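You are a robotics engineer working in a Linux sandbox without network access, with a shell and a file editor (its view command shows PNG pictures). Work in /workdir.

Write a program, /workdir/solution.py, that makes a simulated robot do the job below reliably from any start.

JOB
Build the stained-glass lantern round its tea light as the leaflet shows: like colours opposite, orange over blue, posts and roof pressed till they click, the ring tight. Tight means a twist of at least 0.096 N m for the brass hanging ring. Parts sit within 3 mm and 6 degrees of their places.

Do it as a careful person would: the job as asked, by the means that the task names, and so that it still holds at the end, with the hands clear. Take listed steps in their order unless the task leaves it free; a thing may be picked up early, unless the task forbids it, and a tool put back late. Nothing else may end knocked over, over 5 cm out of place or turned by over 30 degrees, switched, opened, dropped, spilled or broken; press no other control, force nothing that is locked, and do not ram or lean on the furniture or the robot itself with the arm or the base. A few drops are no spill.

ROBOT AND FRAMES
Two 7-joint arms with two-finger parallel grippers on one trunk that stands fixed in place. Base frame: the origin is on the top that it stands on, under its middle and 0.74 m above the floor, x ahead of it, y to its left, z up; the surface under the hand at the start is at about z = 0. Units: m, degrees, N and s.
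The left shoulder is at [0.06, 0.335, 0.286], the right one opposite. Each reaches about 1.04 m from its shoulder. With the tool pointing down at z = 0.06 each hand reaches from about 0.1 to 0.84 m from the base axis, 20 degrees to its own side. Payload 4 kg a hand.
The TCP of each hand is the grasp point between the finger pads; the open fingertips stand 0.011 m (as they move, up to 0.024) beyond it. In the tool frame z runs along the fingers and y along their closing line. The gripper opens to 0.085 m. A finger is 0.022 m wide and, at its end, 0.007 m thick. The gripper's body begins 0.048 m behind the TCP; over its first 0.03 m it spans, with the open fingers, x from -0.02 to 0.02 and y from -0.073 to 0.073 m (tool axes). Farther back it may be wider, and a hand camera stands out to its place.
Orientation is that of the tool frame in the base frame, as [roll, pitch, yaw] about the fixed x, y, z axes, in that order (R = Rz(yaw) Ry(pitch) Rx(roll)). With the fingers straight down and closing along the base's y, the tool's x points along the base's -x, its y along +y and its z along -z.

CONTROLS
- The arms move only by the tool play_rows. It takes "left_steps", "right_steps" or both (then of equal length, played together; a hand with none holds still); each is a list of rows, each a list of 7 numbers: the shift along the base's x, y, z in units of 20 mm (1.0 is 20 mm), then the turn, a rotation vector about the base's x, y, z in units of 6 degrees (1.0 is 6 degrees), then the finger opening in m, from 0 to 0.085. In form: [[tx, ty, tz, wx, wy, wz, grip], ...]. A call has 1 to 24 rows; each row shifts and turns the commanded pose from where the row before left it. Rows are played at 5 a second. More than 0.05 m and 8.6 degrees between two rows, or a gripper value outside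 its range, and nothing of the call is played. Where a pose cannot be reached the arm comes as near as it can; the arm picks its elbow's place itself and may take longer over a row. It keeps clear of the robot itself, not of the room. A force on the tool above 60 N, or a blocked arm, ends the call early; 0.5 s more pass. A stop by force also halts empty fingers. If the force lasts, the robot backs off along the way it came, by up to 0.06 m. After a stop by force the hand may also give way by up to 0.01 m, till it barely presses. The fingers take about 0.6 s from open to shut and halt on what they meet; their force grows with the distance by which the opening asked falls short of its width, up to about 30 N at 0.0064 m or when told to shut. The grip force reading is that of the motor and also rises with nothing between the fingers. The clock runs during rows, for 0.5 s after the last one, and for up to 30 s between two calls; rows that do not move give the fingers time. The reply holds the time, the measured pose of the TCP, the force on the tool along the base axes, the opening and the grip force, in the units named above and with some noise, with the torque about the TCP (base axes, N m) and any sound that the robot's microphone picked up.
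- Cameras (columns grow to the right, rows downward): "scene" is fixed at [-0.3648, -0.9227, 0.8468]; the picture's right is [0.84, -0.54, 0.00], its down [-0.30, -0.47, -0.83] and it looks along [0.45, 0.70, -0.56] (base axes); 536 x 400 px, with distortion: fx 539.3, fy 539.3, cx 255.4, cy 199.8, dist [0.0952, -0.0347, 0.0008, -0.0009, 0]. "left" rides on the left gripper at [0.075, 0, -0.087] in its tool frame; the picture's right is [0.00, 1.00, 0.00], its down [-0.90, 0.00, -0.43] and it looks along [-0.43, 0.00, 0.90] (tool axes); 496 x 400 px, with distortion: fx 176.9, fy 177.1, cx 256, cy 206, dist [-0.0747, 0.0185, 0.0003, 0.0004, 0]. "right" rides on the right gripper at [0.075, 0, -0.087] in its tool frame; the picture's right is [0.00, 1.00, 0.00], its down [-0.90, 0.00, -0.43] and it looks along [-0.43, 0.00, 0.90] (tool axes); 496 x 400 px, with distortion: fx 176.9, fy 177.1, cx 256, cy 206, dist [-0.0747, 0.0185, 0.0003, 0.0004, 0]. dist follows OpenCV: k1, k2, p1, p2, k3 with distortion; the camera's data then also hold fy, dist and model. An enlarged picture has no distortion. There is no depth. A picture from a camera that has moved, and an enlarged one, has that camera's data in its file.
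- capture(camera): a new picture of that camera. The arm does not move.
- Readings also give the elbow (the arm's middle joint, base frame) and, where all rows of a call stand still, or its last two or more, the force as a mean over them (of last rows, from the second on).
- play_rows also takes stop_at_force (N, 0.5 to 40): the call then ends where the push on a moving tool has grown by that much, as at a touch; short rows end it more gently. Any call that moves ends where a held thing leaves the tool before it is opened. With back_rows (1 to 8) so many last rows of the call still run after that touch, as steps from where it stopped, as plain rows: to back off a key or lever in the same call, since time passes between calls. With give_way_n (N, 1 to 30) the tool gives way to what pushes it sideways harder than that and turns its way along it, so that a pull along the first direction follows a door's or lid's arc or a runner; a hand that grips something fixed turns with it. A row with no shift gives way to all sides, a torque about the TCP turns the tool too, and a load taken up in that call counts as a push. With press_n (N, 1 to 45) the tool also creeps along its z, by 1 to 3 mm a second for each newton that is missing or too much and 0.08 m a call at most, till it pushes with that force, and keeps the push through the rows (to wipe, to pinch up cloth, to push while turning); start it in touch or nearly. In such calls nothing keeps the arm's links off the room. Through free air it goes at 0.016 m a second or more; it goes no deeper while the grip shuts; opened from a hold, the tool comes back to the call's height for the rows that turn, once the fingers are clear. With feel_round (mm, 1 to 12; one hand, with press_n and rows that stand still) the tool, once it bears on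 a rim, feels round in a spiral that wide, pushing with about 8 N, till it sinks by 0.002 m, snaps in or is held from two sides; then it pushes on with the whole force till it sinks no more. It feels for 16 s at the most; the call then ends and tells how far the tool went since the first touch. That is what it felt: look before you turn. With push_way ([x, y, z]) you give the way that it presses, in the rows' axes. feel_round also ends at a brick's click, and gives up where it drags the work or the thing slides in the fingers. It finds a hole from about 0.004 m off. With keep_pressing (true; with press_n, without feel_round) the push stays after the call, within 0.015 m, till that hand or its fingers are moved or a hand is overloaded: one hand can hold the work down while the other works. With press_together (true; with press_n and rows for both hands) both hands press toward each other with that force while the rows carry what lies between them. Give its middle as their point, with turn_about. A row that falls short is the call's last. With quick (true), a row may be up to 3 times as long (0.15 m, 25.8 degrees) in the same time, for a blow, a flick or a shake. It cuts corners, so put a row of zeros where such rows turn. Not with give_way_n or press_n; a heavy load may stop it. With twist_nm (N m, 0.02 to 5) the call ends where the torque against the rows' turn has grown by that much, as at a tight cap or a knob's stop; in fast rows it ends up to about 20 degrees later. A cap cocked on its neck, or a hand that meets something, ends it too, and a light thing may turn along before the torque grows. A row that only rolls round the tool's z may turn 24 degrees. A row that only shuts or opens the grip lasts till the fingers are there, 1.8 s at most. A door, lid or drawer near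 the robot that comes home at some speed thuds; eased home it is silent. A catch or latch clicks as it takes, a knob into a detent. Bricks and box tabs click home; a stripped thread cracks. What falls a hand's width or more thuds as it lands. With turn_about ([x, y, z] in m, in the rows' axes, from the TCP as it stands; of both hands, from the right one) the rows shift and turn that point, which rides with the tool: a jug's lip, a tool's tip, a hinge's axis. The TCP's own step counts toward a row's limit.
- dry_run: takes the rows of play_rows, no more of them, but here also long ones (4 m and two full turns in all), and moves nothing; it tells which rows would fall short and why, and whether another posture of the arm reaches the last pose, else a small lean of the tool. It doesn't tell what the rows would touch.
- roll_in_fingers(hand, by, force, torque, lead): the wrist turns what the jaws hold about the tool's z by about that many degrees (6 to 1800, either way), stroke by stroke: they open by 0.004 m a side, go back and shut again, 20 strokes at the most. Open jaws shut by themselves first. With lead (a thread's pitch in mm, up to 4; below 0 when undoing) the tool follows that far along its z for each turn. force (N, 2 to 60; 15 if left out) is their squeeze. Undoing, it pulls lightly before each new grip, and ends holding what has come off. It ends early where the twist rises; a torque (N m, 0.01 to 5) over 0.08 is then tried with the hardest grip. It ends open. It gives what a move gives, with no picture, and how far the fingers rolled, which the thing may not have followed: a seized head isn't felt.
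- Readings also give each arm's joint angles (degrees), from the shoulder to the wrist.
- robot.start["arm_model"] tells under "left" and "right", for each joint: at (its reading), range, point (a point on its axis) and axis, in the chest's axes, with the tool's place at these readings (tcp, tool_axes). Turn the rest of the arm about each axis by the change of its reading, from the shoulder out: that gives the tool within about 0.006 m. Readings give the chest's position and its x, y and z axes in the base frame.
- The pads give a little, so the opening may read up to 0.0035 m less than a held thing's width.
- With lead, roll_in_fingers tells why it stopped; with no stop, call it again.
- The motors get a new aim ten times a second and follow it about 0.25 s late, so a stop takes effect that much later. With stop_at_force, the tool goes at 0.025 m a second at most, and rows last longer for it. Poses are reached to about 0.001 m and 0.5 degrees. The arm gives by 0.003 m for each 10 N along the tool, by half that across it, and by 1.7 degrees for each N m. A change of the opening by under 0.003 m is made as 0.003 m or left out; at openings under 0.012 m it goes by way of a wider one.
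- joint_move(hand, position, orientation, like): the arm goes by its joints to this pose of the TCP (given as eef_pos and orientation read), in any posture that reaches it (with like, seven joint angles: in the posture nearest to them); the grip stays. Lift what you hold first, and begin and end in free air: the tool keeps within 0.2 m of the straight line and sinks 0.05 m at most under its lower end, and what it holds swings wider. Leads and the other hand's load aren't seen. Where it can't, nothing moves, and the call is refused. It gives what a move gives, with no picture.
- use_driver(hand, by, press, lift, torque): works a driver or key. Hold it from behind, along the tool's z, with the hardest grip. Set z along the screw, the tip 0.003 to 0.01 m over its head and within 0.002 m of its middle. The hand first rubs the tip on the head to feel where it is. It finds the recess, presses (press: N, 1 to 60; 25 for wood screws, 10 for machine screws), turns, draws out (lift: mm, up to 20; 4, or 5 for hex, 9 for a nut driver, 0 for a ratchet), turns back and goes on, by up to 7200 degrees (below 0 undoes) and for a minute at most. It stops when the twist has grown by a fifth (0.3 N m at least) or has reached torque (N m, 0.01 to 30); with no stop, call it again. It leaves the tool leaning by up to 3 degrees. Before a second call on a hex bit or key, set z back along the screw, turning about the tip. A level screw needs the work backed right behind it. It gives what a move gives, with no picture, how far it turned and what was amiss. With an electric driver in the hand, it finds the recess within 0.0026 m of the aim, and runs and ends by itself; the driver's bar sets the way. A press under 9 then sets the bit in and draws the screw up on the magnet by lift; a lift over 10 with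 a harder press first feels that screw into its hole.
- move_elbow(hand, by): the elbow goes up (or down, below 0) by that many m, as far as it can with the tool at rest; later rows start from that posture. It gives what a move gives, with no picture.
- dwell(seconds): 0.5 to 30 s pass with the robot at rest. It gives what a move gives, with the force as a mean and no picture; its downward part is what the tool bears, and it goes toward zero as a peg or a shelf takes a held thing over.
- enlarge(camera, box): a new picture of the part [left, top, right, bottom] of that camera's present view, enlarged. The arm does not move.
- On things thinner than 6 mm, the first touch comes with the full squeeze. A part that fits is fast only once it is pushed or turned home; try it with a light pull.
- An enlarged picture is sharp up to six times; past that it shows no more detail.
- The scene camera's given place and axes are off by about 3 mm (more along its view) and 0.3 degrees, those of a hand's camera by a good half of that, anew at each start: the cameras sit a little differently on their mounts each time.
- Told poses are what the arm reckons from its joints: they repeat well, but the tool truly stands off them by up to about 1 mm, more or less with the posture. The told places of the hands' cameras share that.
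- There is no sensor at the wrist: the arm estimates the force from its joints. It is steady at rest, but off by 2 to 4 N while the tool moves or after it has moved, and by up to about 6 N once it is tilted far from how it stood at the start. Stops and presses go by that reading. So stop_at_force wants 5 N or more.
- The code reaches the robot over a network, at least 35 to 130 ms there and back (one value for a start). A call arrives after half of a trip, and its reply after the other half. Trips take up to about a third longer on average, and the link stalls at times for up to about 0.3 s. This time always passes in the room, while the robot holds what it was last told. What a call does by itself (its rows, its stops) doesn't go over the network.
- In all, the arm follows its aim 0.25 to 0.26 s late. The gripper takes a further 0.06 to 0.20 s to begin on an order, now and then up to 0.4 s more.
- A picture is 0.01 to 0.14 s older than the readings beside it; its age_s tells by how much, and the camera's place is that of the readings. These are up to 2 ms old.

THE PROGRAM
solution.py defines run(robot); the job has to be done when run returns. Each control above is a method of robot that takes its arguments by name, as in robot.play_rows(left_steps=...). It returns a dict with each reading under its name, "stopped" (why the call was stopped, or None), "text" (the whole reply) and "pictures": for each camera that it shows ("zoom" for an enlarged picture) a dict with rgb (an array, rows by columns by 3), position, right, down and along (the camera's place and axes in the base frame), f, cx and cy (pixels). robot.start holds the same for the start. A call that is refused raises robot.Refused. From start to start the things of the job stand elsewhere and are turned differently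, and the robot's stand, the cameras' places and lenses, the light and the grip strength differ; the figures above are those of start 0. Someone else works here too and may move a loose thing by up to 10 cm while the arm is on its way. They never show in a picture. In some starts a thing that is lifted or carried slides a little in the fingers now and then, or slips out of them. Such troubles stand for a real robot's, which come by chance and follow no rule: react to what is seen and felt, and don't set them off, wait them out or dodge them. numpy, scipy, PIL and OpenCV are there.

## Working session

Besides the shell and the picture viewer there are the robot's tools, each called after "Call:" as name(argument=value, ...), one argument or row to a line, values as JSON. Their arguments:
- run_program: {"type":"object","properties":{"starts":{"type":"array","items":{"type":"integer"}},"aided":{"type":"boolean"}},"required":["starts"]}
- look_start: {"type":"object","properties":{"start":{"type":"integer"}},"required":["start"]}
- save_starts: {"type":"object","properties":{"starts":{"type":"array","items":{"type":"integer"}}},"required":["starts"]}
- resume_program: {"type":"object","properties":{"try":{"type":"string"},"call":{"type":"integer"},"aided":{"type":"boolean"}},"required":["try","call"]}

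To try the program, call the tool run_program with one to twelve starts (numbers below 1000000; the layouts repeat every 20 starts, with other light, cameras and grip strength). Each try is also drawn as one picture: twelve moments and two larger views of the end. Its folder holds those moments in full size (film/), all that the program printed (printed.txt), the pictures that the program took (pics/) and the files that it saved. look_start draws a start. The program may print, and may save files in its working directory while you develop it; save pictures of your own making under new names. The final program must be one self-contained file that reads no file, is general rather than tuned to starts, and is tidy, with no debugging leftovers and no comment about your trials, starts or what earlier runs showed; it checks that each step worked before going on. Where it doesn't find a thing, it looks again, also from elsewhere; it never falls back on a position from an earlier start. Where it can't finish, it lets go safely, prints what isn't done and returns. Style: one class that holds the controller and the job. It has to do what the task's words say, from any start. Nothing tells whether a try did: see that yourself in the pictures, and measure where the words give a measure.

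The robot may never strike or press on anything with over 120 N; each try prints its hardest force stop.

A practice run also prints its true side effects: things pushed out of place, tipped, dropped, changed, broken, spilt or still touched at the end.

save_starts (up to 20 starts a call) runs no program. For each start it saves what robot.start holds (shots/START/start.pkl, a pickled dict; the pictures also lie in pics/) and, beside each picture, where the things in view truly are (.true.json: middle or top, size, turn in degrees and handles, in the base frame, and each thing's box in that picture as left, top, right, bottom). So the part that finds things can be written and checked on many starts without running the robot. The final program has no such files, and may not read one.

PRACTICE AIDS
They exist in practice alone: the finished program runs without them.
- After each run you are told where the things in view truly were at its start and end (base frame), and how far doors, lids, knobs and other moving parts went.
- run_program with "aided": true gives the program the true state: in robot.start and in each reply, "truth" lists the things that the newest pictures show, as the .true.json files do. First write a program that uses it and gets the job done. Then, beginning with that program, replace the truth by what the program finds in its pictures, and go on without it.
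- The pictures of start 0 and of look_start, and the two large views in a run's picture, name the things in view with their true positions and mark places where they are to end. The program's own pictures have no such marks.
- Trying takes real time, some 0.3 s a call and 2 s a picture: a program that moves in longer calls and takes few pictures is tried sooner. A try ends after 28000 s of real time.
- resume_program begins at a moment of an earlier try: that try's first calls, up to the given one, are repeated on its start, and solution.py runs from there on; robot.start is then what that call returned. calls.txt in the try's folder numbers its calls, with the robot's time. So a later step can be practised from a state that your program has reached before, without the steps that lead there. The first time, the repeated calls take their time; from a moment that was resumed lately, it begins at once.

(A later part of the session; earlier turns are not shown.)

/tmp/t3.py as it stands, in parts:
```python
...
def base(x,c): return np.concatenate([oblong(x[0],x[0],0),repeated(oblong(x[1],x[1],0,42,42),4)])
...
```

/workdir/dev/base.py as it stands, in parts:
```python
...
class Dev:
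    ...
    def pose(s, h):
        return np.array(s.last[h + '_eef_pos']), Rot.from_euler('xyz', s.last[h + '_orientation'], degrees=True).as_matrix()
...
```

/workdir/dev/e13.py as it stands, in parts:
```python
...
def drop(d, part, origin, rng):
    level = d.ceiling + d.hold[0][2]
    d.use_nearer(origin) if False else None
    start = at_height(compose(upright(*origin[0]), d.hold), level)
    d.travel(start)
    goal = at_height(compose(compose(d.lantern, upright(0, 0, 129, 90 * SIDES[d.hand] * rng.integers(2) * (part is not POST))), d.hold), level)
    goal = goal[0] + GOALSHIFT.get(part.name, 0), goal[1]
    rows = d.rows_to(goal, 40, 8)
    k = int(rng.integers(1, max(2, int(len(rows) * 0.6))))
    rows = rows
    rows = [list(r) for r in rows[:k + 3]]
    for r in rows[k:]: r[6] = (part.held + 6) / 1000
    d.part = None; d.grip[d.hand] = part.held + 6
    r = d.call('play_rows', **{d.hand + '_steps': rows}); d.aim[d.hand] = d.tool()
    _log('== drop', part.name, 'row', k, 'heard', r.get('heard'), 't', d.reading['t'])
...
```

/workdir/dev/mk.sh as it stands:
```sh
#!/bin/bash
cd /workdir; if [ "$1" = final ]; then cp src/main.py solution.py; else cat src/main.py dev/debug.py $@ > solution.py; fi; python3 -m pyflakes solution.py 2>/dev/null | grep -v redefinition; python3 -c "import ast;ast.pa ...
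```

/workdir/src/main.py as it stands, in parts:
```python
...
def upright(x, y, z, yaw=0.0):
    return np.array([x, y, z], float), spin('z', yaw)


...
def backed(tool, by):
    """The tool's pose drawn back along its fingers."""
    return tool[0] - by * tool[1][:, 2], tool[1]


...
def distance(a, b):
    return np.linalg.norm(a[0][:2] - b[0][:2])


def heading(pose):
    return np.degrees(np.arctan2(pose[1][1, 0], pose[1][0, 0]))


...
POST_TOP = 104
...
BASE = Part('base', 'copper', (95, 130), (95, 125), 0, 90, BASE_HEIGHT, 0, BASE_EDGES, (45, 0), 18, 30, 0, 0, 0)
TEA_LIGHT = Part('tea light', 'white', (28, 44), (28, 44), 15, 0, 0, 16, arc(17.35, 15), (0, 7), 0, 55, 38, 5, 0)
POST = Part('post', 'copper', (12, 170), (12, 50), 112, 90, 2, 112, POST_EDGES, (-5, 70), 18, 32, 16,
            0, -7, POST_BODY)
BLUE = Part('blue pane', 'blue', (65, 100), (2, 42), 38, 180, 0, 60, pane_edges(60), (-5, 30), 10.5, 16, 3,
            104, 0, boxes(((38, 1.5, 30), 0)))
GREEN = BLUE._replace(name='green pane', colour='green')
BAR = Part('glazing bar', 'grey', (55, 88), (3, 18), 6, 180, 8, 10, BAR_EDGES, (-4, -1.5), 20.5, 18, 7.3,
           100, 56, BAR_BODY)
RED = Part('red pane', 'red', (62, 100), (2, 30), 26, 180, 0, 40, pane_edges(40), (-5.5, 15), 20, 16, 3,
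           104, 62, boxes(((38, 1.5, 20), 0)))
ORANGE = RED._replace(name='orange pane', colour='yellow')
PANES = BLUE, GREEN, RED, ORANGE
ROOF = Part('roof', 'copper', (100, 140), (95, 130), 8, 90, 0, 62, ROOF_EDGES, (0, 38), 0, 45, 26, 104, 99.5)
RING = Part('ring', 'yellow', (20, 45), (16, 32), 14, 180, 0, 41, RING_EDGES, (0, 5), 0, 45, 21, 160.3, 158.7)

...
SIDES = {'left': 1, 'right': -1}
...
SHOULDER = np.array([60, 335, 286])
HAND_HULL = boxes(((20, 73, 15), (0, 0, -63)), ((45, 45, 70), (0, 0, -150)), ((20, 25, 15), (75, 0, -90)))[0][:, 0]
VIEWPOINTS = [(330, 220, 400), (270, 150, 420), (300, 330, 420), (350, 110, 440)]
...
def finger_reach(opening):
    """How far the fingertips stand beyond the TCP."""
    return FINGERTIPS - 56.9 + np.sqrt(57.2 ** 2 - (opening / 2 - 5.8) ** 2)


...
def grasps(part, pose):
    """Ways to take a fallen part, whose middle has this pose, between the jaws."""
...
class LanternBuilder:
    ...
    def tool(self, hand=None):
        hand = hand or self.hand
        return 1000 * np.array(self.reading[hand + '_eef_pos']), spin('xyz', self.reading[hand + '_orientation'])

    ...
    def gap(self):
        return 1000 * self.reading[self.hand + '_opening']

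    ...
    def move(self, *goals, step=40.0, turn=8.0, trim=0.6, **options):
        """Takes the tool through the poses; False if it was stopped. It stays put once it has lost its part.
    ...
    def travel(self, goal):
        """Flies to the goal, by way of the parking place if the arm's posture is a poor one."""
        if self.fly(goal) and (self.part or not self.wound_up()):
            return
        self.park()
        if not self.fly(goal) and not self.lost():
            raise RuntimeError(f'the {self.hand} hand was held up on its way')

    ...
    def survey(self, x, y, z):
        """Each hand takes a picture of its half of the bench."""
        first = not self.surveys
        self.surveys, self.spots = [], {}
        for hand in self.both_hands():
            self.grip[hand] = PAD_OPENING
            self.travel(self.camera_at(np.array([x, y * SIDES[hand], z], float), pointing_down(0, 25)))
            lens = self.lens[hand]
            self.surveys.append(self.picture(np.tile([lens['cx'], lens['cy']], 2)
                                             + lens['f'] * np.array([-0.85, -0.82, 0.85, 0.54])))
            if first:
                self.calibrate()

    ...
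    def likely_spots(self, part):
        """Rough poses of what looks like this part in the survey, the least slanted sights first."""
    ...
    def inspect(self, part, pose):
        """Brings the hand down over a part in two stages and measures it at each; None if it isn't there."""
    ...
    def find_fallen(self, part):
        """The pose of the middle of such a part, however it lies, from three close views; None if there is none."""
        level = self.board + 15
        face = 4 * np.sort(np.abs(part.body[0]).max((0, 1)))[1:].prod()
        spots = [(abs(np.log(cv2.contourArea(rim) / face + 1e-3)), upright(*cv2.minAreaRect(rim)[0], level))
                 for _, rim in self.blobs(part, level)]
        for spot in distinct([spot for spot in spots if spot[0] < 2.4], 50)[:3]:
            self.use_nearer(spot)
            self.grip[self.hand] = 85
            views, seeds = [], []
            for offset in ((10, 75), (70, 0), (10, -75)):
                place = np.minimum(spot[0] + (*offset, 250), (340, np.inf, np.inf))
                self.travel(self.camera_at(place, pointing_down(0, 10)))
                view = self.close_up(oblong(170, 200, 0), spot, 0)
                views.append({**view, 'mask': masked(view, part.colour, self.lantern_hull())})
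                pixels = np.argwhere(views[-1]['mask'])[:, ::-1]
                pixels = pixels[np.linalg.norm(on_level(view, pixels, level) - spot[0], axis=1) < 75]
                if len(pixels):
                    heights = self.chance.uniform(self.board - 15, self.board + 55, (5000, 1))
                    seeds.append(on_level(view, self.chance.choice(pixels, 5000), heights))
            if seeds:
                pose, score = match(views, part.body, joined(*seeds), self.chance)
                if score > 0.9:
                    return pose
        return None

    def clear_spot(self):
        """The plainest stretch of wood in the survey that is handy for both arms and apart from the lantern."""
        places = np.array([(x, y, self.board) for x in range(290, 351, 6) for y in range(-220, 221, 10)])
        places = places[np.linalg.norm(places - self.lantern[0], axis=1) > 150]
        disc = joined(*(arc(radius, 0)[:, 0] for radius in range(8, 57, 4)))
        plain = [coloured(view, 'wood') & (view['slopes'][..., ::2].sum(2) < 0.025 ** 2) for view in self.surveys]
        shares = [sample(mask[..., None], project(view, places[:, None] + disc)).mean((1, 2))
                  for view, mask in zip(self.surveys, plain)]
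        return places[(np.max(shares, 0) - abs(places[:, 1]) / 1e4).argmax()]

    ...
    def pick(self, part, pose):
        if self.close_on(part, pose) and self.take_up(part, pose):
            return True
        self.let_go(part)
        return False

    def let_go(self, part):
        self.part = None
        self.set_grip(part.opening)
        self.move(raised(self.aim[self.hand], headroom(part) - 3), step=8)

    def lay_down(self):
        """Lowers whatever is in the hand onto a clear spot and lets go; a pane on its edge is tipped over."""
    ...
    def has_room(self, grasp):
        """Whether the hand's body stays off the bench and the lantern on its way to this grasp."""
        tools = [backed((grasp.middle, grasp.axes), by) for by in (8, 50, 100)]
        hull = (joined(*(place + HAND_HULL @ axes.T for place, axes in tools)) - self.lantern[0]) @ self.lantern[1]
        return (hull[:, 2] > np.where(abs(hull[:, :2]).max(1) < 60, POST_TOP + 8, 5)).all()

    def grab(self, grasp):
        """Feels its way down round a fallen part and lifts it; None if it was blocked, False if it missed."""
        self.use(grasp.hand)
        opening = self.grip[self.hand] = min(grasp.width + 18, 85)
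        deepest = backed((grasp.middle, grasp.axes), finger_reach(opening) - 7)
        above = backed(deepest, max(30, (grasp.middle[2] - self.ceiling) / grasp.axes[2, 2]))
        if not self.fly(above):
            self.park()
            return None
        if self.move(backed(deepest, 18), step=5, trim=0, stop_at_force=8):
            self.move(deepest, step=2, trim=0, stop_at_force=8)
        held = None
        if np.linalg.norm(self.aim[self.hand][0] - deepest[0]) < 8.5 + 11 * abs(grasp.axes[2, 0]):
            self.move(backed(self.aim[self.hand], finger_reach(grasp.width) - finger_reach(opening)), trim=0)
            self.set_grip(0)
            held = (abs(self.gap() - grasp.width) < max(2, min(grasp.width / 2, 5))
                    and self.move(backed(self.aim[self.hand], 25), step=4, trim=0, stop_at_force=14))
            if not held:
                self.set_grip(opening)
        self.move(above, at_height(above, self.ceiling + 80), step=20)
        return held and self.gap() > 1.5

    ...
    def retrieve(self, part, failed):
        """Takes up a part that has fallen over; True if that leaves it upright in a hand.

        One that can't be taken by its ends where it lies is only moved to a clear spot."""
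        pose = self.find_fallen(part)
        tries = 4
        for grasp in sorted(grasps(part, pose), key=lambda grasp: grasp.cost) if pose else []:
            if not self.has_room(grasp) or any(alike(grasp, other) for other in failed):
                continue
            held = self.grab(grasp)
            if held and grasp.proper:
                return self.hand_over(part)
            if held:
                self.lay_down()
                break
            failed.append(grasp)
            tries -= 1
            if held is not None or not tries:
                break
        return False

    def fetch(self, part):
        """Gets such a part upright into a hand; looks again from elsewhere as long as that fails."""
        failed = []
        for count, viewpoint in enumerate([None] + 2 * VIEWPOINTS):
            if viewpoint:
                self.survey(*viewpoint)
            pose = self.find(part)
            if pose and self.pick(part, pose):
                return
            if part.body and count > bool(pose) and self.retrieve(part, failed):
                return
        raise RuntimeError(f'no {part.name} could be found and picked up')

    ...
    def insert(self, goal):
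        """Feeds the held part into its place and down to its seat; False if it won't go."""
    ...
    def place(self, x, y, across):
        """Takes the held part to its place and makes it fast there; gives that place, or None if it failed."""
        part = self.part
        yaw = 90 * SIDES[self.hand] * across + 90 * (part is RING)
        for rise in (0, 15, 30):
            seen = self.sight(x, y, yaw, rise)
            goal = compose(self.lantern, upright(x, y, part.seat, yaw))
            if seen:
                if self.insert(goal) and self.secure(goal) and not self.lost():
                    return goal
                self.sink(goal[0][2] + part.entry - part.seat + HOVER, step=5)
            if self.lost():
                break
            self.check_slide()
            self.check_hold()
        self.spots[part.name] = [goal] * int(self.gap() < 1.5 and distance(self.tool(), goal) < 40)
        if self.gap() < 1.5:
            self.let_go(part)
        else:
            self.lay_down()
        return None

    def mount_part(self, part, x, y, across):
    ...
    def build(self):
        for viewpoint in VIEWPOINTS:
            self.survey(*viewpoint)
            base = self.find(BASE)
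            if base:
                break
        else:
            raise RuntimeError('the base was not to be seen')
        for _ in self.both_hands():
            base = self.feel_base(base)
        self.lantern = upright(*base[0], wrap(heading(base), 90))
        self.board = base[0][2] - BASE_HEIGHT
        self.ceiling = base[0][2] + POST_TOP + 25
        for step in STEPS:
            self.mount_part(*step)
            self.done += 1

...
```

Call:
run_program(
  starts=[0,1,3,4],
  aided=true,
)

```text
start 0: the program ran to its end; ended at 458 s after 213 calls; force stops 0; side effects: gl post0 is still touched; picture: runs/020_start0/film.png
truly, at the start (base frame, m): white tea light middle [0.32, 0.2, 0.023], turned -90.0 degrees; tall blue pane middle [0.213, 0.065, 0.045], turned 0.0 degrees; grey glazing bar middle [0.213, 0.245, 0.028], turned 0.0 degrees; short orange pane middle [0.213, -0.165, 0.035], turned 0.0 degrees; tall blue pane middle [0.213, 0.11, 0.045], turned 0.0 degrees; grey glazing bar middle [0.213, 0.285, 0.028], turned 0.0 degrees; short orange pane middle [0.213, -0.21, 0.035], turned 0.0 degrees; tall green pane middle [0.213, 0.155, 0.045], turned 0.0 degrees; grey glazing bar middle [0.213, 0.325, 0.028], turned 0.0 degrees; short red pane middle [0.213, -0.255, 0.035], turned 0.0 degrees; tall green pane middle [0.213, 0.2, 0.045], turned 0.0 degrees; grey glazing bar middle [0.213, 0.365, 0.028], turned 0.0 degrees; short red pane middle [0.213, -0.3, 0.035], turned 0.0 degrees; grooved lantern post middle [0.273, -0.365, 0.073], turned -90.0 degrees; grooved lantern post middle [0.273, -0.425, 0.073], turned -90.0 degrees; grooved lantern post middle [0.217, -0.365, 0.073], turned -90.0 degrees
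truly, at the end (base frame, m): white tea light middle [0.32, 0.2, 0.023], turned -90.0 degrees; tall blue pane middle [0.213, 0.065, 0.045], turned 0.0 degrees; grey glazing bar middle [0.213, 0.245, 0.028], turned 0.0 degrees; short orange pane middle [0.212, -0.165, 0.035], turned 0.0 degrees; tall blue pane middle [0.213, 0.11, 0.045], turned 0.0 degrees; grey glazing bar middle [0.213, 0.285, 0.028], turned 0.0 degrees; short orange pane middle [0.212, -0.21, 0.035], turned 0.0 degrees; tall green pane middle [0.213, 0.155, 0.045], turned 0.0 degrees; grey glazing bar middle [0.213, 0.325, 0.028], turned 0.0 degrees; short red pane middle [0.213, -0.255, 0.035], turned 0.0 degrees; tall green pane middle [0.213, 0.2, 0.045], turned 0.0 degrees; grey glazing bar middle [0.213, 0.365, 0.028], turned 0.0 degrees; short red pane middle [0.213, -0.3, 0.035], turned 0.0 degrees; grooved lantern post middle [0.292, -0.236, 0.23], turned 1.0 degrees; grooved lantern post middle [0.273, -0.425, 0.073], turned -90.0 degrees; grooved lantern post middle [0.217, -0.365, 0.073], turned -90.0 degrees
seed 830
post fetched in 374 slide ok True load [331.34  59.71 158.69] 0.0 truth [0.331, 0.06, 0.215] 0.0 0 [0.159, 0.271]
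^^^^^^^^^^^^^^^^^^^^^^^^^^^^^^^^^^^^^^^^^^^^^^^^^^^
              like=self.robot.start[hand + '_joint angles'])
              ^^^^^^^^^^^^^^^^^^^^^^^^^^^^^^^^^^^^^^^^^^^^^^
  File "solution.py", line 1209, in call
    r = super().call(control, **a); self.calls += 1
  File "solution.py", line 522, in call
    reply = getattr(self.robot, control)(**arguments)
    return self._answer()
           ~~~~~~~~~~~~^^
Refused: it found no way there; nothing moved

t 458.0 calls 212 pictures 54 clicks 0

start 1: the program ran to its end; ended at 174 s after 106 calls; force stops 0; side effects: none; picture: runs/020_start1/film.png
truly, at the start (base frame, m): white tea light middle [0.32, 0.2, 0.023], turned -90.0 degrees; tall blue pane middle [0.213, 0.065, 0.045], turned 0.0 degrees; grey glazing bar middle [0.213, 0.245, 0.028], turned 0.0 degrees; short orange pane middle [0.213, -0.165, 0.035], turned 0.0 degrees; tall blue pane middle [0.213, 0.11, 0.045], turned 0.0 degrees; grey glazing bar middle [0.213, 0.285, 0.028], turned 0.0 degrees; short orange pane middle [0.213, -0.21, 0.035], turned 0.0 degrees; tall green pane middle [0.213, 0.155, 0.045], turned 0.0 degrees; grey glazing bar middle [0.213, 0.325, 0.028], turned 0.0 degrees; short red pane middle [0.213, -0.255, 0.035], turned 0.0 degrees; tall green pane middle [0.213, 0.2, 0.045], turned 0.0 degrees; grey glazing bar middle [0.213, 0.365, 0.028], turned 0.0 degrees; short red pane middle [0.213, -0.3, 0.035], turned 0.0 degrees; grooved lantern post middle [0.273, -0.365, 0.073], turned -90.0 degrees; grooved lantern post middle [0.273, -0.425, 0.073], turned -90.0 degrees; grooved lantern post middle [0.217, -0.365, 0.073], turned -90.0 degrees
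truly, at the end (base frame, m): white tea light middle [0.32, 0.2, 0.023], turned -90.0 degrees; tall blue pane middle [0.213, 0.065, 0.045], turned 0.0 degrees; grey glazing bar middle [0.213, 0.245, 0.028], turned 0.0 degrees; short orange pane middle [0.213, -0.165, 0.035], turned 0.0 degrees; tall blue pane middle [0.213, 0.11, 0.045], turned 0.0 degrees; grey glazing bar middle [0.213, 0.285, 0.028], turned 0.0 degrees; short orange pane middle [0.213, -0.21, 0.035], turned 0.0 degrees; tall green pane middle [0.213, 0.155, 0.045], turned 0.0 degrees; grey glazing bar middle [0.213, 0.325, 0.028], turned 0.0 degrees; short red pane middle [0.213, -0.255, 0.035], turned 0.0 degrees; tall green pane middle [0.322, 0.097, 0.017], turned 0.0 degrees; grey glazing bar middle [0.213, 0.365, 0.028], turned 0.0 degrees; short red pane middle [0.213, -0.3, 0.035], turned 0.0 degrees; grooved lantern post middle [0.273, -0.365, 0.073], turned -90.0 degrees; grooved lantern post middle [0.273, -0.425, 0.073], turned -90.0 degrees; grooved lantern post middle [0.217, -0.365, 0.073], turned -90.0 degrees
seed 310
green pane fetched in 63 slide ok True load [329.61 -59.95 158.13] -0.3 truth [0.329, -0.06, 0.189] 0.0 0 [0.158, 0.219]
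green pane fetched in 25 slide ok True load [330.03  60.03 157.2 ] -0.1 truth [0.327, 0.061, 0.199] 0.0 21 [0.158, 0.241]
t 174.2 calls 106 pictures 28 clicks 0

start 3: the program ran to its end; ended at 415 s after 219 calls; force stops 0; side effects: none; picture: runs/020_start3/film.png
truly, at the start (base frame, m): white tea light middle [0.32, 0.2, 0.023], turned -90.0 degrees; tall blue pane middle [0.213, 0.065, 0.045], turned 0.0 degrees; grey glazing bar middle [0.213, 0.245, 0.028], turned 0.0 degrees; short orange pane middle [0.213, -0.165, 0.035], turned 0.0 degrees; tall blue pane middle [0.213, 0.11, 0.045], turned 0.0 degrees; grey glazing bar middle [0.213, 0.285, 0.028], turned 0.0 degrees; short orange pane middle [0.213, -0.21, 0.035], turned 0.0 degrees; tall green pane middle [0.213, 0.155, 0.045], turned 0.0 degrees; grey glazing bar middle [0.213, 0.325, 0.028], turned 0.0 degrees; short red pane middle [0.213, -0.255, 0.035], turned 0.0 degrees; tall green pane middle [0.213, 0.2, 0.045], turned 0.0 degrees; grey glazing bar middle [0.213, 0.365, 0.028], turned 0.0 degrees; short red pane middle [0.213, -0.3, 0.035], turned 0.0 degrees; grooved lantern post middle [0.273, -0.365, 0.073], turned -90.0 degrees; grooved lantern post middle [0.273, -0.425, 0.073], turned -90.0 degrees; grooved lantern post middle [0.217, -0.365, 0.073], turned -90.0 degrees
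truly, at the end (base frame, m): white tea light middle [0.32, 0.2, 0.023], turned -90.0 degrees; tall blue pane middle [0.213, 0.065, 0.045], turned 0.0 degrees; grey glazing bar middle [0.326, 0.141, 0.02], turned 90.0 degrees; short orange pane middle [0.213, -0.165, 0.035], turned 0.0 degrees; tall blue pane middle [0.213, 0.11, 0.045], turned 0.0 degrees; grey glazing bar middle [0.213, 0.285, 0.028], turned 0.0 degrees; short orange pane middle [0.213, -0.21, 0.035], turned 0.0 degrees; tall green pane middle [0.213, 0.155, 0.045], turned 0.0 degrees; grey glazing bar middle [0.213, 0.325, 0.028], turned 0.0 degrees; short red pane middle [0.213, -0.255, 0.035], turned 0.0 degrees; tall green pane middle [0.213, 0.2, 0.045], turned 0.0 degrees; grey glazing bar middle [0.213, 0.365, 0.028], turned 0.0 degrees; short red pane middle [0.213, -0.3, 0.035], turned 0.0 degrees; grooved lantern post middle [0.273, -0.365, 0.073], turned -90.0 degrees; grooved lantern post middle [0.273, -0.425, 0.073], turned -90.0 degrees; grooved lantern post middle [0.217, -0.365, 0.073], turned -90.0 degrees
seed 450
glazing bar fetched in 194 slide ok True load [329.97  60.2  158.28] 0.0 truth [0.332, 0.06, 0.161] 0.0 179 [0.156, 0.166]
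glazing bar fetched in 133 slide ok True load [329.1   60.65 158.2 ] -0.0 truth [0.335, 0.061, 0.155] 0.0 179 [0.15, 0.16]
t 415.3 calls 219 pictures 58 clicks 0

start 4: the program ran to its end; ended at 345 s after 187 calls; force stops 0; side effects: none; picture: runs/020_start4/film.png
truly, at the start (base frame, m): white tea light middle [0.32, 0.2, 0.023], turned -90.0 degrees; tall blue pane middle [0.213, 0.065, 0.045], turned 0.0 degrees; grey glazing bar middle [0.213, 0.245, 0.028], turned 0.0 degrees; short orange pane middle [0.213, -0.165, 0.035], turned 0.0 degrees; tall blue pane middle [0.213, 0.11, 0.045], turned 0.0 degrees; grey glazing bar middle [0.213, 0.285, 0.028], turned 0.0 degrees; short orange pane middle [0.213, -0.21, 0.035], turned 0.0 degrees; tall green pane middle [0.213, 0.155, 0.045], turned 0.0 degrees; grey glazing bar middle [0.213, 0.325, 0.028], turned 0.0 degrees; short red pane middle [0.213, -0.255, 0.035], turned 0.0 degrees; tall green pane middle [0.213, 0.2, 0.045], turned 0.0 degrees; grey glazing bar middle [0.213, 0.365, 0.028], turned 0.0 degrees; short red pane middle [0.213, -0.3, 0.035], turned 0.0 degrees; grooved lantern post middle [0.273, -0.365, 0.073], turned -90.0 degrees; grooved lantern post middle [0.273, -0.425, 0.073], turned -90.0 degrees; grooved lantern post middle [0.217, -0.365, 0.073], turned -90.0 degrees
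truly, at the end (base frame, m): white tea light middle [0.32, 0.2, 0.023], turned -90.0 degrees; tall blue pane middle [0.213, 0.065, 0.045], turned 0.0 degrees; grey glazing bar middle [0.213, 0.245, 0.028], turned 0.0 degrees; short orange pane middle [0.213, -0.165, 0.035], turned 0.0 degrees; tall blue pane middle [0.213, 0.11, 0.045], turned 0.0 degrees; grey glazing bar middle [0.213, 0.285, 0.028], turned 0.0 degrees; short orange pane middle [0.255, -0.124, 0.021], turned 0.0 degrees; tall green pane middle [0.213, 0.155, 0.045], turned 0.0 degrees; grey glazing bar middle [0.213, 0.325, 0.028], turned 0.0 degrees; short red pane middle [0.213, -0.255, 0.035], turned 0.0 degrees; tall green pane middle [0.213, 0.2, 0.045], turned 0.0 degrees; grey glazing bar middle [0.213, 0.365, 0.028], turned 0.0 degrees; short red pane middle [0.213, -0.3, 0.035], turned 0.0 degrees; grooved lantern post middle [0.273, -0.365, 0.073], turned -90.0 degrees; grooved lantern post middle [0.273, -0.425, 0.073], turned -90.0 degrees; grooved lantern post middle [0.217, -0.365, 0.073], turned -90.0 degrees
seed 290
Traceback (most recent call last):
  File "solution.py", line 1311, in run
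    d.fetch(part)
    ~~~~~~~^^^^^^
  File "solution.py", line 1241, in g
    r = f(self, *a, **k)
  File "solution.py", line 990, in fetch
    raise RuntimeError(f'no {part.name} could be found and picked up')
RuntimeError: no orange pane could be found and picked up

t 345.3 calls 187 pictures 57 clicks 0
```

```bash
cd /workdir; for s in 0 1 3 4; do echo "#### $s"; grep -E '^==|!!|  R ' runs/020_start$s/log.txt | grep -vE "R prod|retrieve -> False|hand_over -> False|grab -> False$|R clear|R lay" | sed -E 's/ y \[[^]]*\] x \[[^]]*\]//; s/the commanded pose is now the measured one//; s/clicks=0//' | cut -c1-190; done
```

```text
#### 0
== drop post row 2 heard None t 78.7
  R match018 q 0.88 at [ 279.48 -241.28   24.68] tilt 87 yaw 175 | truth grooved lantern post [0.272, -0.181, 0.033] yaw -12.0 tilt 98
  R match021 q 1.46 at [ 271.92 -181.97   32.4 ] tilt 97 yaw 148 | truth grooved lantern post [0.272, -0.181, 0.033] yaw -12.0 tilt 98
  R grab -> None: cost 0.4 left at [ 271.92 -181.97   32.4 ] z [-0.03 -0.11 -0.99] w 16 proper False
  R grab -> None: cost 1.1 left at [ 263.53 -211.38   36.04] z [-0.03 -0.11 -0.99] w 16 proper False
  R grab -> None: cost 2.3 right at [ 271.92 -181.97   32.4 ] z [-0.18  0.31 -0.93] w 16 proper False
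  R grab -> None: cost 2.7 right at [ 263.53 -211.38   36.04] z [-0.18  0.31 -0.93] w 16 proper False
  R match026 q 0.28 at [429.41 479.21   6.11] tilt 156 yaw -85 | truth grey glazing bar [0.213, 0.365, 0.028] yaw 0.0 tilt 0
  R match029 q 0.87 at [ 282.8  -266.97  -18.04] tilt 149 yaw 95 | truth short red pane [0.213, -0.254, 0.035] yaw 0.0 tilt 3
  R match032 q 1.41 at [ 272.01 -181.74   34.15] tilt 99 yaw 139 | truth grooved lantern post [0.272, -0.181, 0.033] yaw -12.0 tilt 98
  R grab -> True: cost 3.0 left at [ 272.01 -181.74   34.15] z [ 0.32  0.17 -0.93] w 16 proper False
  R match037 q 1.58 at [325.75  76.57  22.95] tilt 89 yaw 180 | truth grooved lantern post [0.327, 0.076, 0.023] yaw 0.0 tilt 90
  R grab -> True: cost 0.1 right at [325.75  76.57  22.95] z [-0.  0. -1.] w 16 proper False
  R match042 q 0.31 at [440.37 477.98   4.4 ] tilt 156 yaw -92 | truth grey glazing bar [0.213, 0.365, 0.028] yaw 0.0 tilt 0
  R match045 q 1.12 at [ 278.45 -241.99   27.77] tilt 90 yaw -0 | truth short red pane [0.213, -0.255, 0.035] yaw 0.0 tilt 0
  R grab -> None: cost 0.9 right at [ 278.45 -241.99   27.77] z [-0.   -0.26 -0.97] w 16 proper False
  R grab -> None: cost 1.5 left at [ 278.51 -211.19   27.74] z [-0. -0. -1.] w 16 proper False
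  R grab -> None: cost 1.7 right at [ 278.39 -272.79   27.8 ] z [-0.   -0.26 -0.97] w 16 proper False
  R grab -> None: cost 2.1 right at [ 278.45 -241.99   27.77] z [-0.26  0.25 -0.93] w 16 proper False
  R match050 q 1.47 at [ 350.56 -139.37   27.81] tilt 95 yaw -47 | truth grooved lantern post [0.35, -0.139, 0.028] yaw 0.0 tilt 95
  R grab -> True: cost -0.8 right at [ 350.52 -170.06   30.38] z [-0.   -0.08 -1.  ] w 16 proper True
  R hand_over -> True #208 t 450.8
  R retrieve -> True #208 t 450.8
  R fetch -> None #208 t 450.8
#### 1
  !! #46 t70.0 step 0  heard=thud  stopped=None
== drop green pane row 1 heard thud t 70.0
  R match018 q 1.85 at [304.55  88.96  16.15] tilt 91 yaw -119 | truth tall green pane [0.305, 0.09, 0.017] yaw 61.0 tilt 90
  R grab -> True: cost -1.3 left at [304.55  88.96  16.15] z [ 0.01 -0.01 -1.  ] w 76 proper True
  R hand_over -> True #80 t 130.8
  R retrieve -> True #80 t 130.8
  R fetch -> None #80 t 130.8
== drop green pane row 1 heard None t 137.7
  R fetch -> None #99 t 159.7
#### 3
  !! #44 t68.9 step 0  heard=thud  stopped=None
== drop glazing bar row 1 heard thud t 68.9
  !! #52 step 0 inspect -> None
  R match019 q 1.47 at [275.27 161.63  18.87] tilt 26 yaw -31 | truth grey glazing bar [0.276, 0.162, 0.019] yaw -31.0 tilt 90
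  R grab -> None: cost -1.3 left at [275.27 161.63  18.87] z [-0.02  0.01 -1.  ] w 76 proper True
  R grab -> None: cost 0.2 left at [275.27 161.63  18.87] z [ 0.  0. -1.] w 10 proper False
  R grab -> None: cost 0.6 left at [257.4  172.55  19.46] z [-0.02  0.01 -1.  ] w 10 proper False
  R grab -> True: cost 0.7 left at [293.15 150.71  18.28] z [ 0.  0. -1.] w 10 proper False
  R match024 q 0.66 at [460.76 411.46  84.1 ] tilt 79 yaw -58 | truth grey glazing bar [0.213, 0.365, 0.028] yaw 0.0 tilt 0
  R match027 q 0.62 at [207.73 110.16  22.39] tilt 171 yaw 0 | truth tall blue pane [0.213, 0.11, 0.045] yaw 0.0 tilt 0
  R match030 q 0.22 at [203.3  450.6   88.89] tilt 79 yaw -180 | truth grey glazing bar [0.213, 0.365, 0.028] yaw 0.0 tilt 0
  !! #114 step 0 inspect -> None
  !! #116 step 0 inspect -> None
  R match037 q 1.45 at [325.9   90.84  20.45] tilt 156 yaw 90 | truth grey glazing bar [0.326, 0.091, 0.019] yaw -90.0 tilt 90
  R grab -> True: cost -1.2 right at [325.9   90.84  20.45] z [ 0.   -0.03 -1.  ] w 76 proper True
  R hand_over -> True #145 t 260.9
  R retrieve -> True #145 t 260.9
  R fetch -> None #145 t 260.9
  !! #149 t267.1 step 0  heard=thud  stopped=None
== drop glazing bar row 1 heard thud t 267.1
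  !! #158 step 0 inspect -> None
  !! #160 step 0 inspect -> None
  R match048 q 0.31 at [195.35 445.21  40.01] tilt 89 yaw -82 | truth grey glazing bar [0.213, 0.365, 0.028] yaw 0.0 tilt 0
  R match051 q 1.16 at [246.36 216.8   22.41] tilt 178 yaw -165 | truth grey glazing bar [0.247, 0.218, 0.02] yaw 15.0 tilt 180
  R grab -> None: cost -0.7 right at [246.36 216.8   22.41] z [ 0.03  0.01 -1.  ] w 76 proper True
  R grab -> None: cost 0.8 right at [246.36 216.8   22.41] z [ 0.03  0.01 -1.  ] w 10 proper False
  R grab -> None: cost 1.3 right at [226.09 211.53  21.86] z [ 0.03  0.01 -1.  ] w 10 proper False
  R grab -> True: cost 1.4 right at [266.64 222.07  22.95] z [ 0.03  0.01 -1.  ] w 10 proper False
  !! #202 step 0 inspect -> None
  R fetch -> None #212 t 397.3
#### 4
  !! #47 t77.5 step 0  heard=thud  stopped=None
== drop orange pane row 2 heard thud t 77.5
  !! #61 step 0 close_on -> False
  !! #63 step 0 pick -> False
  R match022 q 1.43 at [ 257.79 -124.34   20.72] tilt 76 yaw 178 | truth short orange pane [0.258, -0.125, 0.021] yaw -2.0 tilt 77
  R grab -> False: cost 1.6 left at [ 257.46 -135.03   18.15] z [ 0.01  0.23 -0.97] w 76 proper False
  R match027 q 1.34 at [ 245.07 -123.92   21.39] tilt 106 yaw -3 | truth short orange pane [0.246, -0.124, 0.021] yaw -2.0 tilt 77
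  R grab -> False: cost 1.7 left at [ 244.61 -134.48   18.35] z [ 0.02  0.26 -0.97] w 76 proper False
  R match032 q 1.41 at [ 254.58 -122.91   22.31] tilt 107 yaw 179 | truth short orange pane [0.255, -0.123, 0.021] yaw -1.0 tilt 76
  R grab -> None: cost 2.5 left at [ 254.76 -112.38   25.5 ] z [ 0.01  0.5  -0.87] w 76 proper False
  R grab -> None: cost 2.6 left at [ 254.58 -122.91   22.31] z [ 0.01  0.5  -0.87] w 76 proper False
  !! #135 step 0 close_on -> False
  !! #137 step 0 pick -> False
  R match039 q 0.47 at [398.15 443.09  16.27] tilt 170 yaw -180 | truth grey glazing bar [0.213, 0.365, 0.028] yaw 0.0 tilt 0
  R match042 q 1.37 at [ 254.62 -123.15   21.52] tilt 73 yaw 180 | truth short orange pane [0.255, -0.124, 0.021] yaw 0.0 tilt 77
  R match047 q 1.39 at [ 254.74 -123.05   22.23] tilt 73 yaw 180 | truth short orange pane [0.255, -0.124, 0.021] yaw 0.0 tilt 77
  R match052 q 1.39 at [ 254.85 -123.44   22.75] tilt 109 yaw -180 | truth short orange pane [0.255, -0.124, 0.021] yaw 0.0 tilt 77
  R match057 q 1.38 at [ 254.64 -123.36   22.3 ] tilt 108 yaw -0 | truth short orange pane [0.255, -0.124, 0.021] yaw 0.0 tilt 77
```

```bash
cd /workdir && grep -E '^    #(19[4-9]|2[01][0-9]) ' runs/020_start0/log.txt | cut -c1-250; echo; grep -E '^    #(6[0-9]|7[0-9]|8[0-3]) |  M p01[6-9]' runs/020_start4/log.txt | cut -c1-200; echo; grep -E '^    #(6[4-9]|7[0-9]|80) ' runs/020_start1/log.txt | cut -c1-200; python3 - <<'EOF'
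import cv2,numpy as np
a=[cv2.imread(f'/workdir/runs/{n}.png') for n in ('020_start4/match022','020_start0/match021','020_start0/match045')]
cv2.imwrite('/tmp/a.png',cv2.resize(np.vstack(a),None,fx=.8,fy=.8,interpolation=cv2.INTER_AREA))
EOF
```

```text
    #194 t425.7 retrieve/grab r n10 tcp [ 351.2 -158.4  237.8]  F[1.4, 0.4, -1.0] Tz -0.09 op 16.1 J [ -3  16 -46 108  16  66  41] Ez 692
    #195 t428.6 retrieve/hand_over/travel r n12 tcp [329.7   3.3 251.6]  F[0.4, 0.6, 1.4] Tz 0.08 op 16.1 J [-31  27 -72 125 -30  23  83] Ez 663
    #196 t431.6 retrieve/hand_over/inspect/travel l n12 tcp [331.5 112.6 333.1]  F[-3.7, -0.3, -0.7] Tz 0.35 op 33.2 J [-51  42 -89 105  -5  65 155] Ez 600
    #198 t437.0 retrieve/hand_over/inspect l n4 tcp [331.2 103.9 328.3]  F[-2.4, -0.4, -0.3] Tz 0.15 op 33.2 J [-50  43 -89 106  -4  63 155] Ez 598
    #200 t438.0 retrieve/hand_over/close_on l n1 tcp [331.5 103.1 328.2]  F[-2.4, -0.1, -0.7] Tz 0.26 op 33.2 J [-50  43 -89 106  -4  63 155] Ez 598
    #201 t440.8 retrieve/hand_over/close_on l n11 tcp [331.   64.3 289.6]  F[-2.6, 0.9, 0.6] Tz 0.32 op 33.2 J [-41  45 -84 109  -3  53 154] Ez 589
    #202 t441.5 retrieve/hand_over/close_on l n1 tcp [331.3  62.8 287.8]  F[-3.2, 1.0, 0.2] Tz 0.43 op 33.2 J [-41  45 -84 109  -3  53 154] Ez 588
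    #203 t442.7 retrieve/hand_over/close_on/set_grip l n1 tcp [331.3  62.8 287.9]  F[-3.3, 0.7, 0.5] Tz 0.35 op 16.1 J [-41  45 -84 110  -3  53 154] Ez 588
    #204 t443.6 retrieve/hand_over/set_grip r n1 tcp [329.7   3.4 251.5]  F[0.2, 0.4, 2.1] Tz 0.07 op 30.4 J [-31  27 -72 125 -30  22  83] Ez 663
    #205 t445.2 retrieve/hand_over r n5 tcp [329.3 -46.4 301.4]  F[1.3, 0.7, 1.4] Tz 0.23 op 30.4 J [-54  21 -85 122 -31  38  86] Ez 681
    #206 t448.9 retrieve/hand_over/use/park r n16 tcp [ 360.  -320.3  310.3]  F[1.3, 0.7, -0.3] Tz 0.07 op 30.4 J [ -70   28 -101  105   27   82  143] Ez 662
    #208 t450.8 retrieve/hand_over/take_up l n6 tcp [331.2  63.3 315.2] foot [329.    -1.94 250.04] rot [-45.07   0.03   0.26] F[-2.4, -0.6, -0.8] Tz 0.11 op 16.1 J [-42  42 -86 107  -5  57 153] Ez 601
    #209 t452.8  l n7 tcp [333.3  59.7 250.9] foot [331.34  59.76 158.69] rot [ 0.   -0.22  0.  ] F[0.8, 1.8, -0.4] Tz 0.05 op 16.1 J [  2  35 -58  89  14  82 120] Ez 634
    #211 t455.1  l n14 tcp [ 295.  -235.8  250.6] foot [ 292.32 -240.15  158.51] rot [-2.67  0.27  1.66] F[0.5, 16.8, -2.5] Tz 0.62 op 16.1 J [ 46  57 -48  39  20  96 103] Ez 519
    #212 t458.0 park l n20 tcp [ 294.1 -235.2  265.8] foot [ 290.12 -238.35  173.7 ] rot [-1.91  1.07  1.73] F[-1.8, 18.3, -9.0] Tz 0.94 op 16.1 J [  45   71 -105   34   71  113   89] Ez 426

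  M p016_00_inspect q=0.37 at [ 257.57 -103.14   14.8 ] yaw -0.0 change [-2.54  0.03  0.    0.    0.    0.39]
  M p017_00_inspect q=0.35 at [ 257.5 -103.5   14.8] yaw 0.1 change [-0.06 -0.36  0.    0.    0.    0.08]
    #60 t99.2 pick/close_on r n1 tcp [ 260.  -102.9   55. ]  F[1.5, -0.3, 10.0] Tz 0.27 op 16.1 J [  2  48 -51 118  30  47 110] Ez 569
    #61 t100.2 pick/close_on/set_grip r n1 tcp [ 261.  -102.8   54.9]  F[2.7, 0.3, 11.4] Tz 0.2 op 0.0 J [  2  48 -51 117  29  47 110] Ez 568
    #62 t101.6 pick/let_go/set_grip r n1 tcp [ 261.1 -102.9   55.3]  F[2.3, -0.2, 1.0] Tz 0.09 op 16.1 J [  2  48 -51 117  29  48 110] Ez 568
    #63 t103.2 pick/let_go r n5 tcp [ 259.9 -103.8   88.7]  F[1.6, 0.5, -0.6] Tz 0.19 op 16.1 J [  0  45 -55 116  26  52 111] Ez 587
    #64 t106.2 survey/travel r n12 tcp [ 300.6 -148.2  310.6]  F[2.5, 0.8, -0.3] Tz 0.19 op 30.1 J [-19  32 -72  91  10  94 125] Ez 645
    #66 t108.7 survey/use/park r n8 tcp [ 359.7 -319.9  309.4]  F[0.5, 0.9, 0.6] Tz -0.05 op 30.1 J [-73  22 -97 105  22  78 150] Ez 679
    #67 t110.9 survey/travel l n8 tcp [299.7 150.7 313.2]  F[-0.9, -2.3, 1.8] Tz -0.3 op 30.1 J [-19  32 -72  91  10  94 125] Ez 647
    #69 t113.3 retrieve/find_fallen/use/park l n8 tcp [360.  319.6 310.4]  F[0.4, -1.3, -0.1] Tz 0.01 op 30.1 J [-72  22 -97 105  23  79 150] Ez 677
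    #70 t116.1 retrieve/find_fallen/travel r n11 tcp [325.1 -47.7 182.3]  F[-0.3, -0.5, 0.6] Tz 0.03 op 85.1 J [  3  38 -61 100  26  67 108] Ez 620
    #72 t118.0 retrieve/find_fallen/travel r n6 tcp [ 386.  -123.   182.1]  F[2.0, 0.7, 0.3] Tz -0.04 op 85.1 J [-10  39 -62  99  28  70 120] Ez 614
    #74 t120.0 retrieve/find_fallen/travel r n6 tcp [ 324.8 -198.   182.2]  F[0.8, 1.6, -0.9] Tz 0.06 op 85.1 J [-26  31 -69 115  25  64 125] Ez 649
    #76 t125.3 retrieve/grab/use/park r n12 tcp [ 359.7 -320.2  310.2]  F[0.8, 1.7, 1.1] Tz 0.17 op 85.1 J [-72  22 -97 105  22  79 151] Ez 678
    #77 t129.6 retrieve/grab l n16 tcp [ 255.5 -169.1  161.1]  F[-0.4, -0.4, -0.3] Tz -0.12 op 85.1 J [ 64  48 -16  63  16  84  12] Ez 566
    #78 t135.0 retrieve/grab l n24 tcp [ 258.8 -142.9   48.3]  F[-0.7, -1.2, 1.4] Tz -0.02 op 85.1 J [ 62  53 -15  76  18  65   9] Ez 540
    #79 t136.0 retrieve/grab l n2 tcp [ 258.8 -140.4   39.5]  F[-0.3, -1.7, 1.6] Tz 0.09 op 85.1 J [ 62  54 -15  77  19  64   9] Ez 537
    #80 t138.7 retrieve/grab l n9 tcp [ 257.9 -137.8   28. ]  F[-0.3, -0.5, 2.1] Tz -0.07 op 85.1 J [ 62  54 -15  78  19  62   9] Ez 533
    #81 t139.5 retrieve/grab l n1 tcp [ 258.6 -138.4   31.3]  F[0.0, -1.7, -0.3] Tz -0.17 op 85.1 J [ 62  54 -15  78  19  63   9] Ez 533
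    #82 t142.7 retrieve/grab/set_grip l n1 tcp [ 256.7 -143.5   41.8]  F[-3.7, -3.8, 17.4] Tz 0.04 op 0.0 J [ 63  53 -15  77  18  64   9] Ez 538
    #83 t144.7 retrieve/grab/set_grip l n1 tcp [ 256.7 -143.3   42.1]  F[-0.3, -0.8, 0.5] Tz 0.0 op 85.1 J [ 63  54 -15  77  18  64   9] Ez 538

    #64 t104.6 retrieve/grab/set_grip l n1 tcp [303.3  90.1  29.4]  F[-1.9, 0.7, 0.2] Tz 0.07 op 76.3 J [ 36  35 -12 126  21  20 -36] Ez 632
    #65 t106.5 retrieve/grab l n7 tcp [303.4  90.6  54.6]  F[1.0, -0.4, -1.4] Tz -0.05 op 76.3 J [ 33  31 -15 126  19  25 -34] Ez 647
    #66 t109.1 retrieve/grab l n10 tcp [302.5  91.1 238.5]  F[-1.6, 0.5, -2.1] Tz 0.01 op 76.3 J [ 24  10 -24 110   5  60 -21] Ez 701
    #67 t112.9 retrieve/hand_over/travel l n15 tcp [329.9 -13.5 247.5]  F[0.2, -0.1, 0.2] Tz 0.15 op 76.3 J [-26  25 -67 124 -37  22  89] Ez 669
    #68 t115.5 retrieve/hand_over/inspect/travel r n10 tcp [329.1 -77.2 296.8]  F[-0.2, -0.9, -0.7] Tz 0.26 op 16.1 J [-50  40 -88 115  -5  48 155] Ez 615
    #70 t117.1 retrieve/hand_over/inspect r n4 tcp [329.7 -72.6 286.9]  F[-0.9, -1.4, -0.4] Tz -0.08 op 16.1 J [-48  40 -87 116  -5  46 155] Ez 612
    #72 t118.0 retrieve/hand_over/close_on r n1 tcp [329.  -71.8 287.9]  F[-0.3, -1.4, -0.3] Tz -0.01 op 16.1 J [-48  40 -87 116  -5  46 155] Ez 612
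    #73 t120.4 retrieve/hand_over/close_on r n9 tcp [329.5 -41.9 258. ]  F[0.1, -1.0, -0.3] Tz 0.04 op 16.1 J [-40  42 -82 118  -3  38 154] Ez 603
    #74 t121.2 retrieve/hand_over/close_on r n1 tcp [328.6 -40.1 255.5]  F[-0.4, -0.8, -0.3] Tz 0.2 op 16.1 J [-40  42 -82 118  -3  37 154] Ez 602
    #75 t122.2 retrieve/hand_over/close_on/set_grip r n1 tcp [329.  -40.3 255.5]  F[-1.8, 0.1, 0.4] Tz 0.19 op 3.2 J [-40  42 -82 118  -3  37 154] Ez 602
    #76 t123.2 retrieve/hand_over/set_grip l n1 tcp [329.3 -14.5 247.2]  F[0.3, 0.7, -0.7] Tz 0.19 op 85.1 J [-26  26 -67 124 -37  22  89] Ez 668
    #77 t124.8 retrieve/hand_over l n5 tcp [329.7  35.7 297.2]  F[0.7, -1.1, 0.4] Tz 0.09 op 85.1 J [-49  17 -77 122 -38  40  92] Ez 690
    #78 t128.9 retrieve/hand_over/use/park l n18 tcp [360.2 319.7 310.5]  F[-2.0, -0.6, -0.7] Tz 0.04 op 85.1 J [-73  20 -95 105  20  78 153] Ez 683
    #80 t130.8 retrieve/hand_over/take_up r n6 tcp [329.6 -40.7 282. ] foot [331.62  -2.76 244.04] rot [45.03  0.01 -0.21] F[-0.5, -0.4, -1.4] Tz 0.14 op 2.8 J [-42  40 -85 116  -4  41 152] Ez 613
```

View /tmp/a.png

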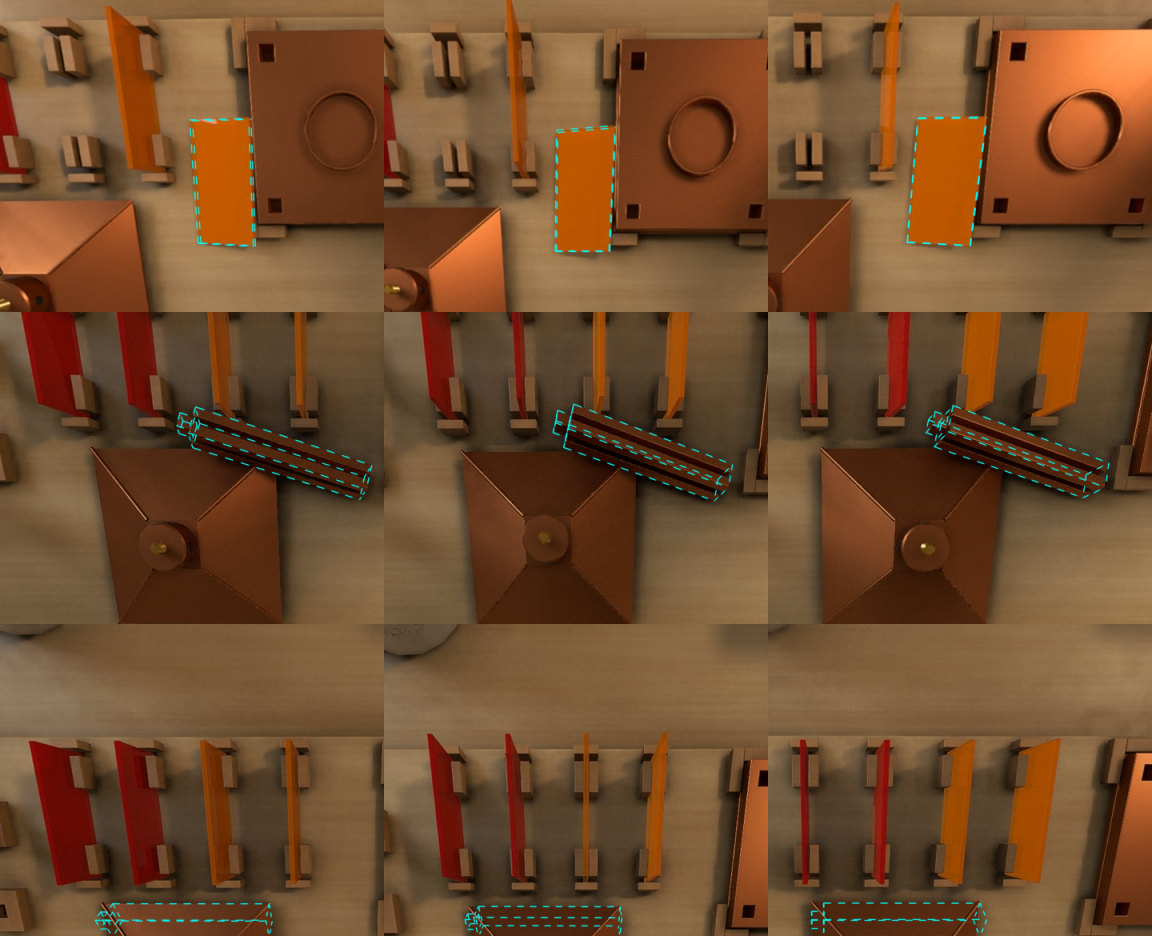

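```bash
cd /workdir && python3 - <<'EOF'
s=open('src/main.py').read()
def rep(a,b,n=1):
    global s
    assert s.count(a)==n,(a,s.count(a))
    s=s.replace(a,b)
rep("""            self.move(backed(self.aim[self.hand], finger_reach(grasp.width) - finger_reach(opening)), trim=0)
""","")
rep("< 8.5 + 11 * abs(grasp.axes[2, 0])","< 12 + 11 * abs(grasp.axes[2, 0])")
rep("min(grasp.width + 18, 85)","min(grasp.width + 13, 85)")
rep("if score > 0.9:","if score > (1.25 if part is POST else 0.9):")
rep("axis=1) > 150]","axis=1) > 175]")
rep("((45, 45, 70), (0, 0, -150))","((40, 40, 70), (0, 0, -150))")
rep("abs(hull[:, :2]).max(1) < 60","abs(hull[:, :2]).max(1) < 56")
rep("""        first = not self.surveys
        self.surveys, self.spots = [], {}
""","""        first = not self.surveys
        self.surveys = []
        self.spots = {part.name: self.spots[part.name] for part in RACKED if part.name in self.spots}
""")
rep("PANES = BLUE, GREEN, RED, ORANGE\n","PANES = BLUE, GREEN, RED, ORANGE\nRACKED = *PANES, BAR\n")
rep("""        self.ceiling = base[0][2] + POST_TOP + 25
""","""        self.ceiling = base[0][2] + POST_TOP + 25
        self.spots = {part.name: self.likely_spots(part) for part in RACKED}
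""")
rep("""        pose = self.find_fallen(part)
        tries = 4
        for grasp in sorted(grasps(part, pose), key=lambda grasp: grasp.cost) if pose else []:
""","""        pose = self.find_fallen(part)
        if not pose:
            return False
        if part in RACKED and abs(pose[1][2, 0]) < 0.09 and (part is BAR or abs(pose[1][2, 2]) > 0.99):
            foot = self.board + part.rest * (pose[0][2] - part.top / 2 > self.board + 5)
            standing = self.inspect(part, upright(*pose[0][:2], foot, heading(pose)))
            if standing and self.pick(part, standing):
                return True
        tries = 4
        for grasp in sorted(grasps(part, pose), key=lambda grasp: grasp.cost):
""")
rep("""            if part.body and count > bool(pose) and self.retrieve(part, failed):""","""            if part.body and viewpoint and self.retrieve(part, failed):""")
rep("for count, viewpoint in enumerate([None] + 2 * VIEWPOINTS):","for viewpoint in [None] + 2 * VIEWPOINTS:")
rep("""        self.spots[part.name] = [goal] * int(self.gap() < 1.5 and distance(self.tool(), goal) < 40)
        if self.gap() < 1.5:
            self.let_go(part)
        else:
            self.lay_down()
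        return None
""","""        if self.gap() > 1.5:
            self.lay_down()
            return None
        if distance(self.tool(), goal) < 40:
            self.spots.setdefault(part.name, []).insert(0, goal)
        self.let_go(part)
        return None
""")
open('src/main.py','w').write(s)
e=open('dev/e13.py').read()
e=e.replace("POST_TOP + 25\ndef drop","POST_TOP + 25\n    d.spots = {part.name: d.likely_spots(part) for part in RACKED}\ndef drop")
e=e.replace("    d.travel(start)\n","    if abs(start[0][1]) > 150 and start[0][1] * SIDES[d.hand] < 0: start = np.array([start[0][0], -150 * SIDES[d.hand], start[0][2]]), start[1]\n    d.travel(start)\n")
open('dev/e13.py','w').write(e)
EOF
python3 - <<'EOF'
import sys; sys.path.insert(0,'/workdir/src'); from main import *
for p in (BASE,TEA_LIGHT,POST,BLUE,GREEN,BAR,RED,ORANGE,ROOF,RING): print(p.name, p in RACKED, p in PANES, end='; ')
EOF
dev/mk.sh
```

```text
base False False; tea light False False; post False False; blue pane True True; green pane True True; glazing bar True False; red pane True True; orange pane True True; roof False False; ring False False; 
```

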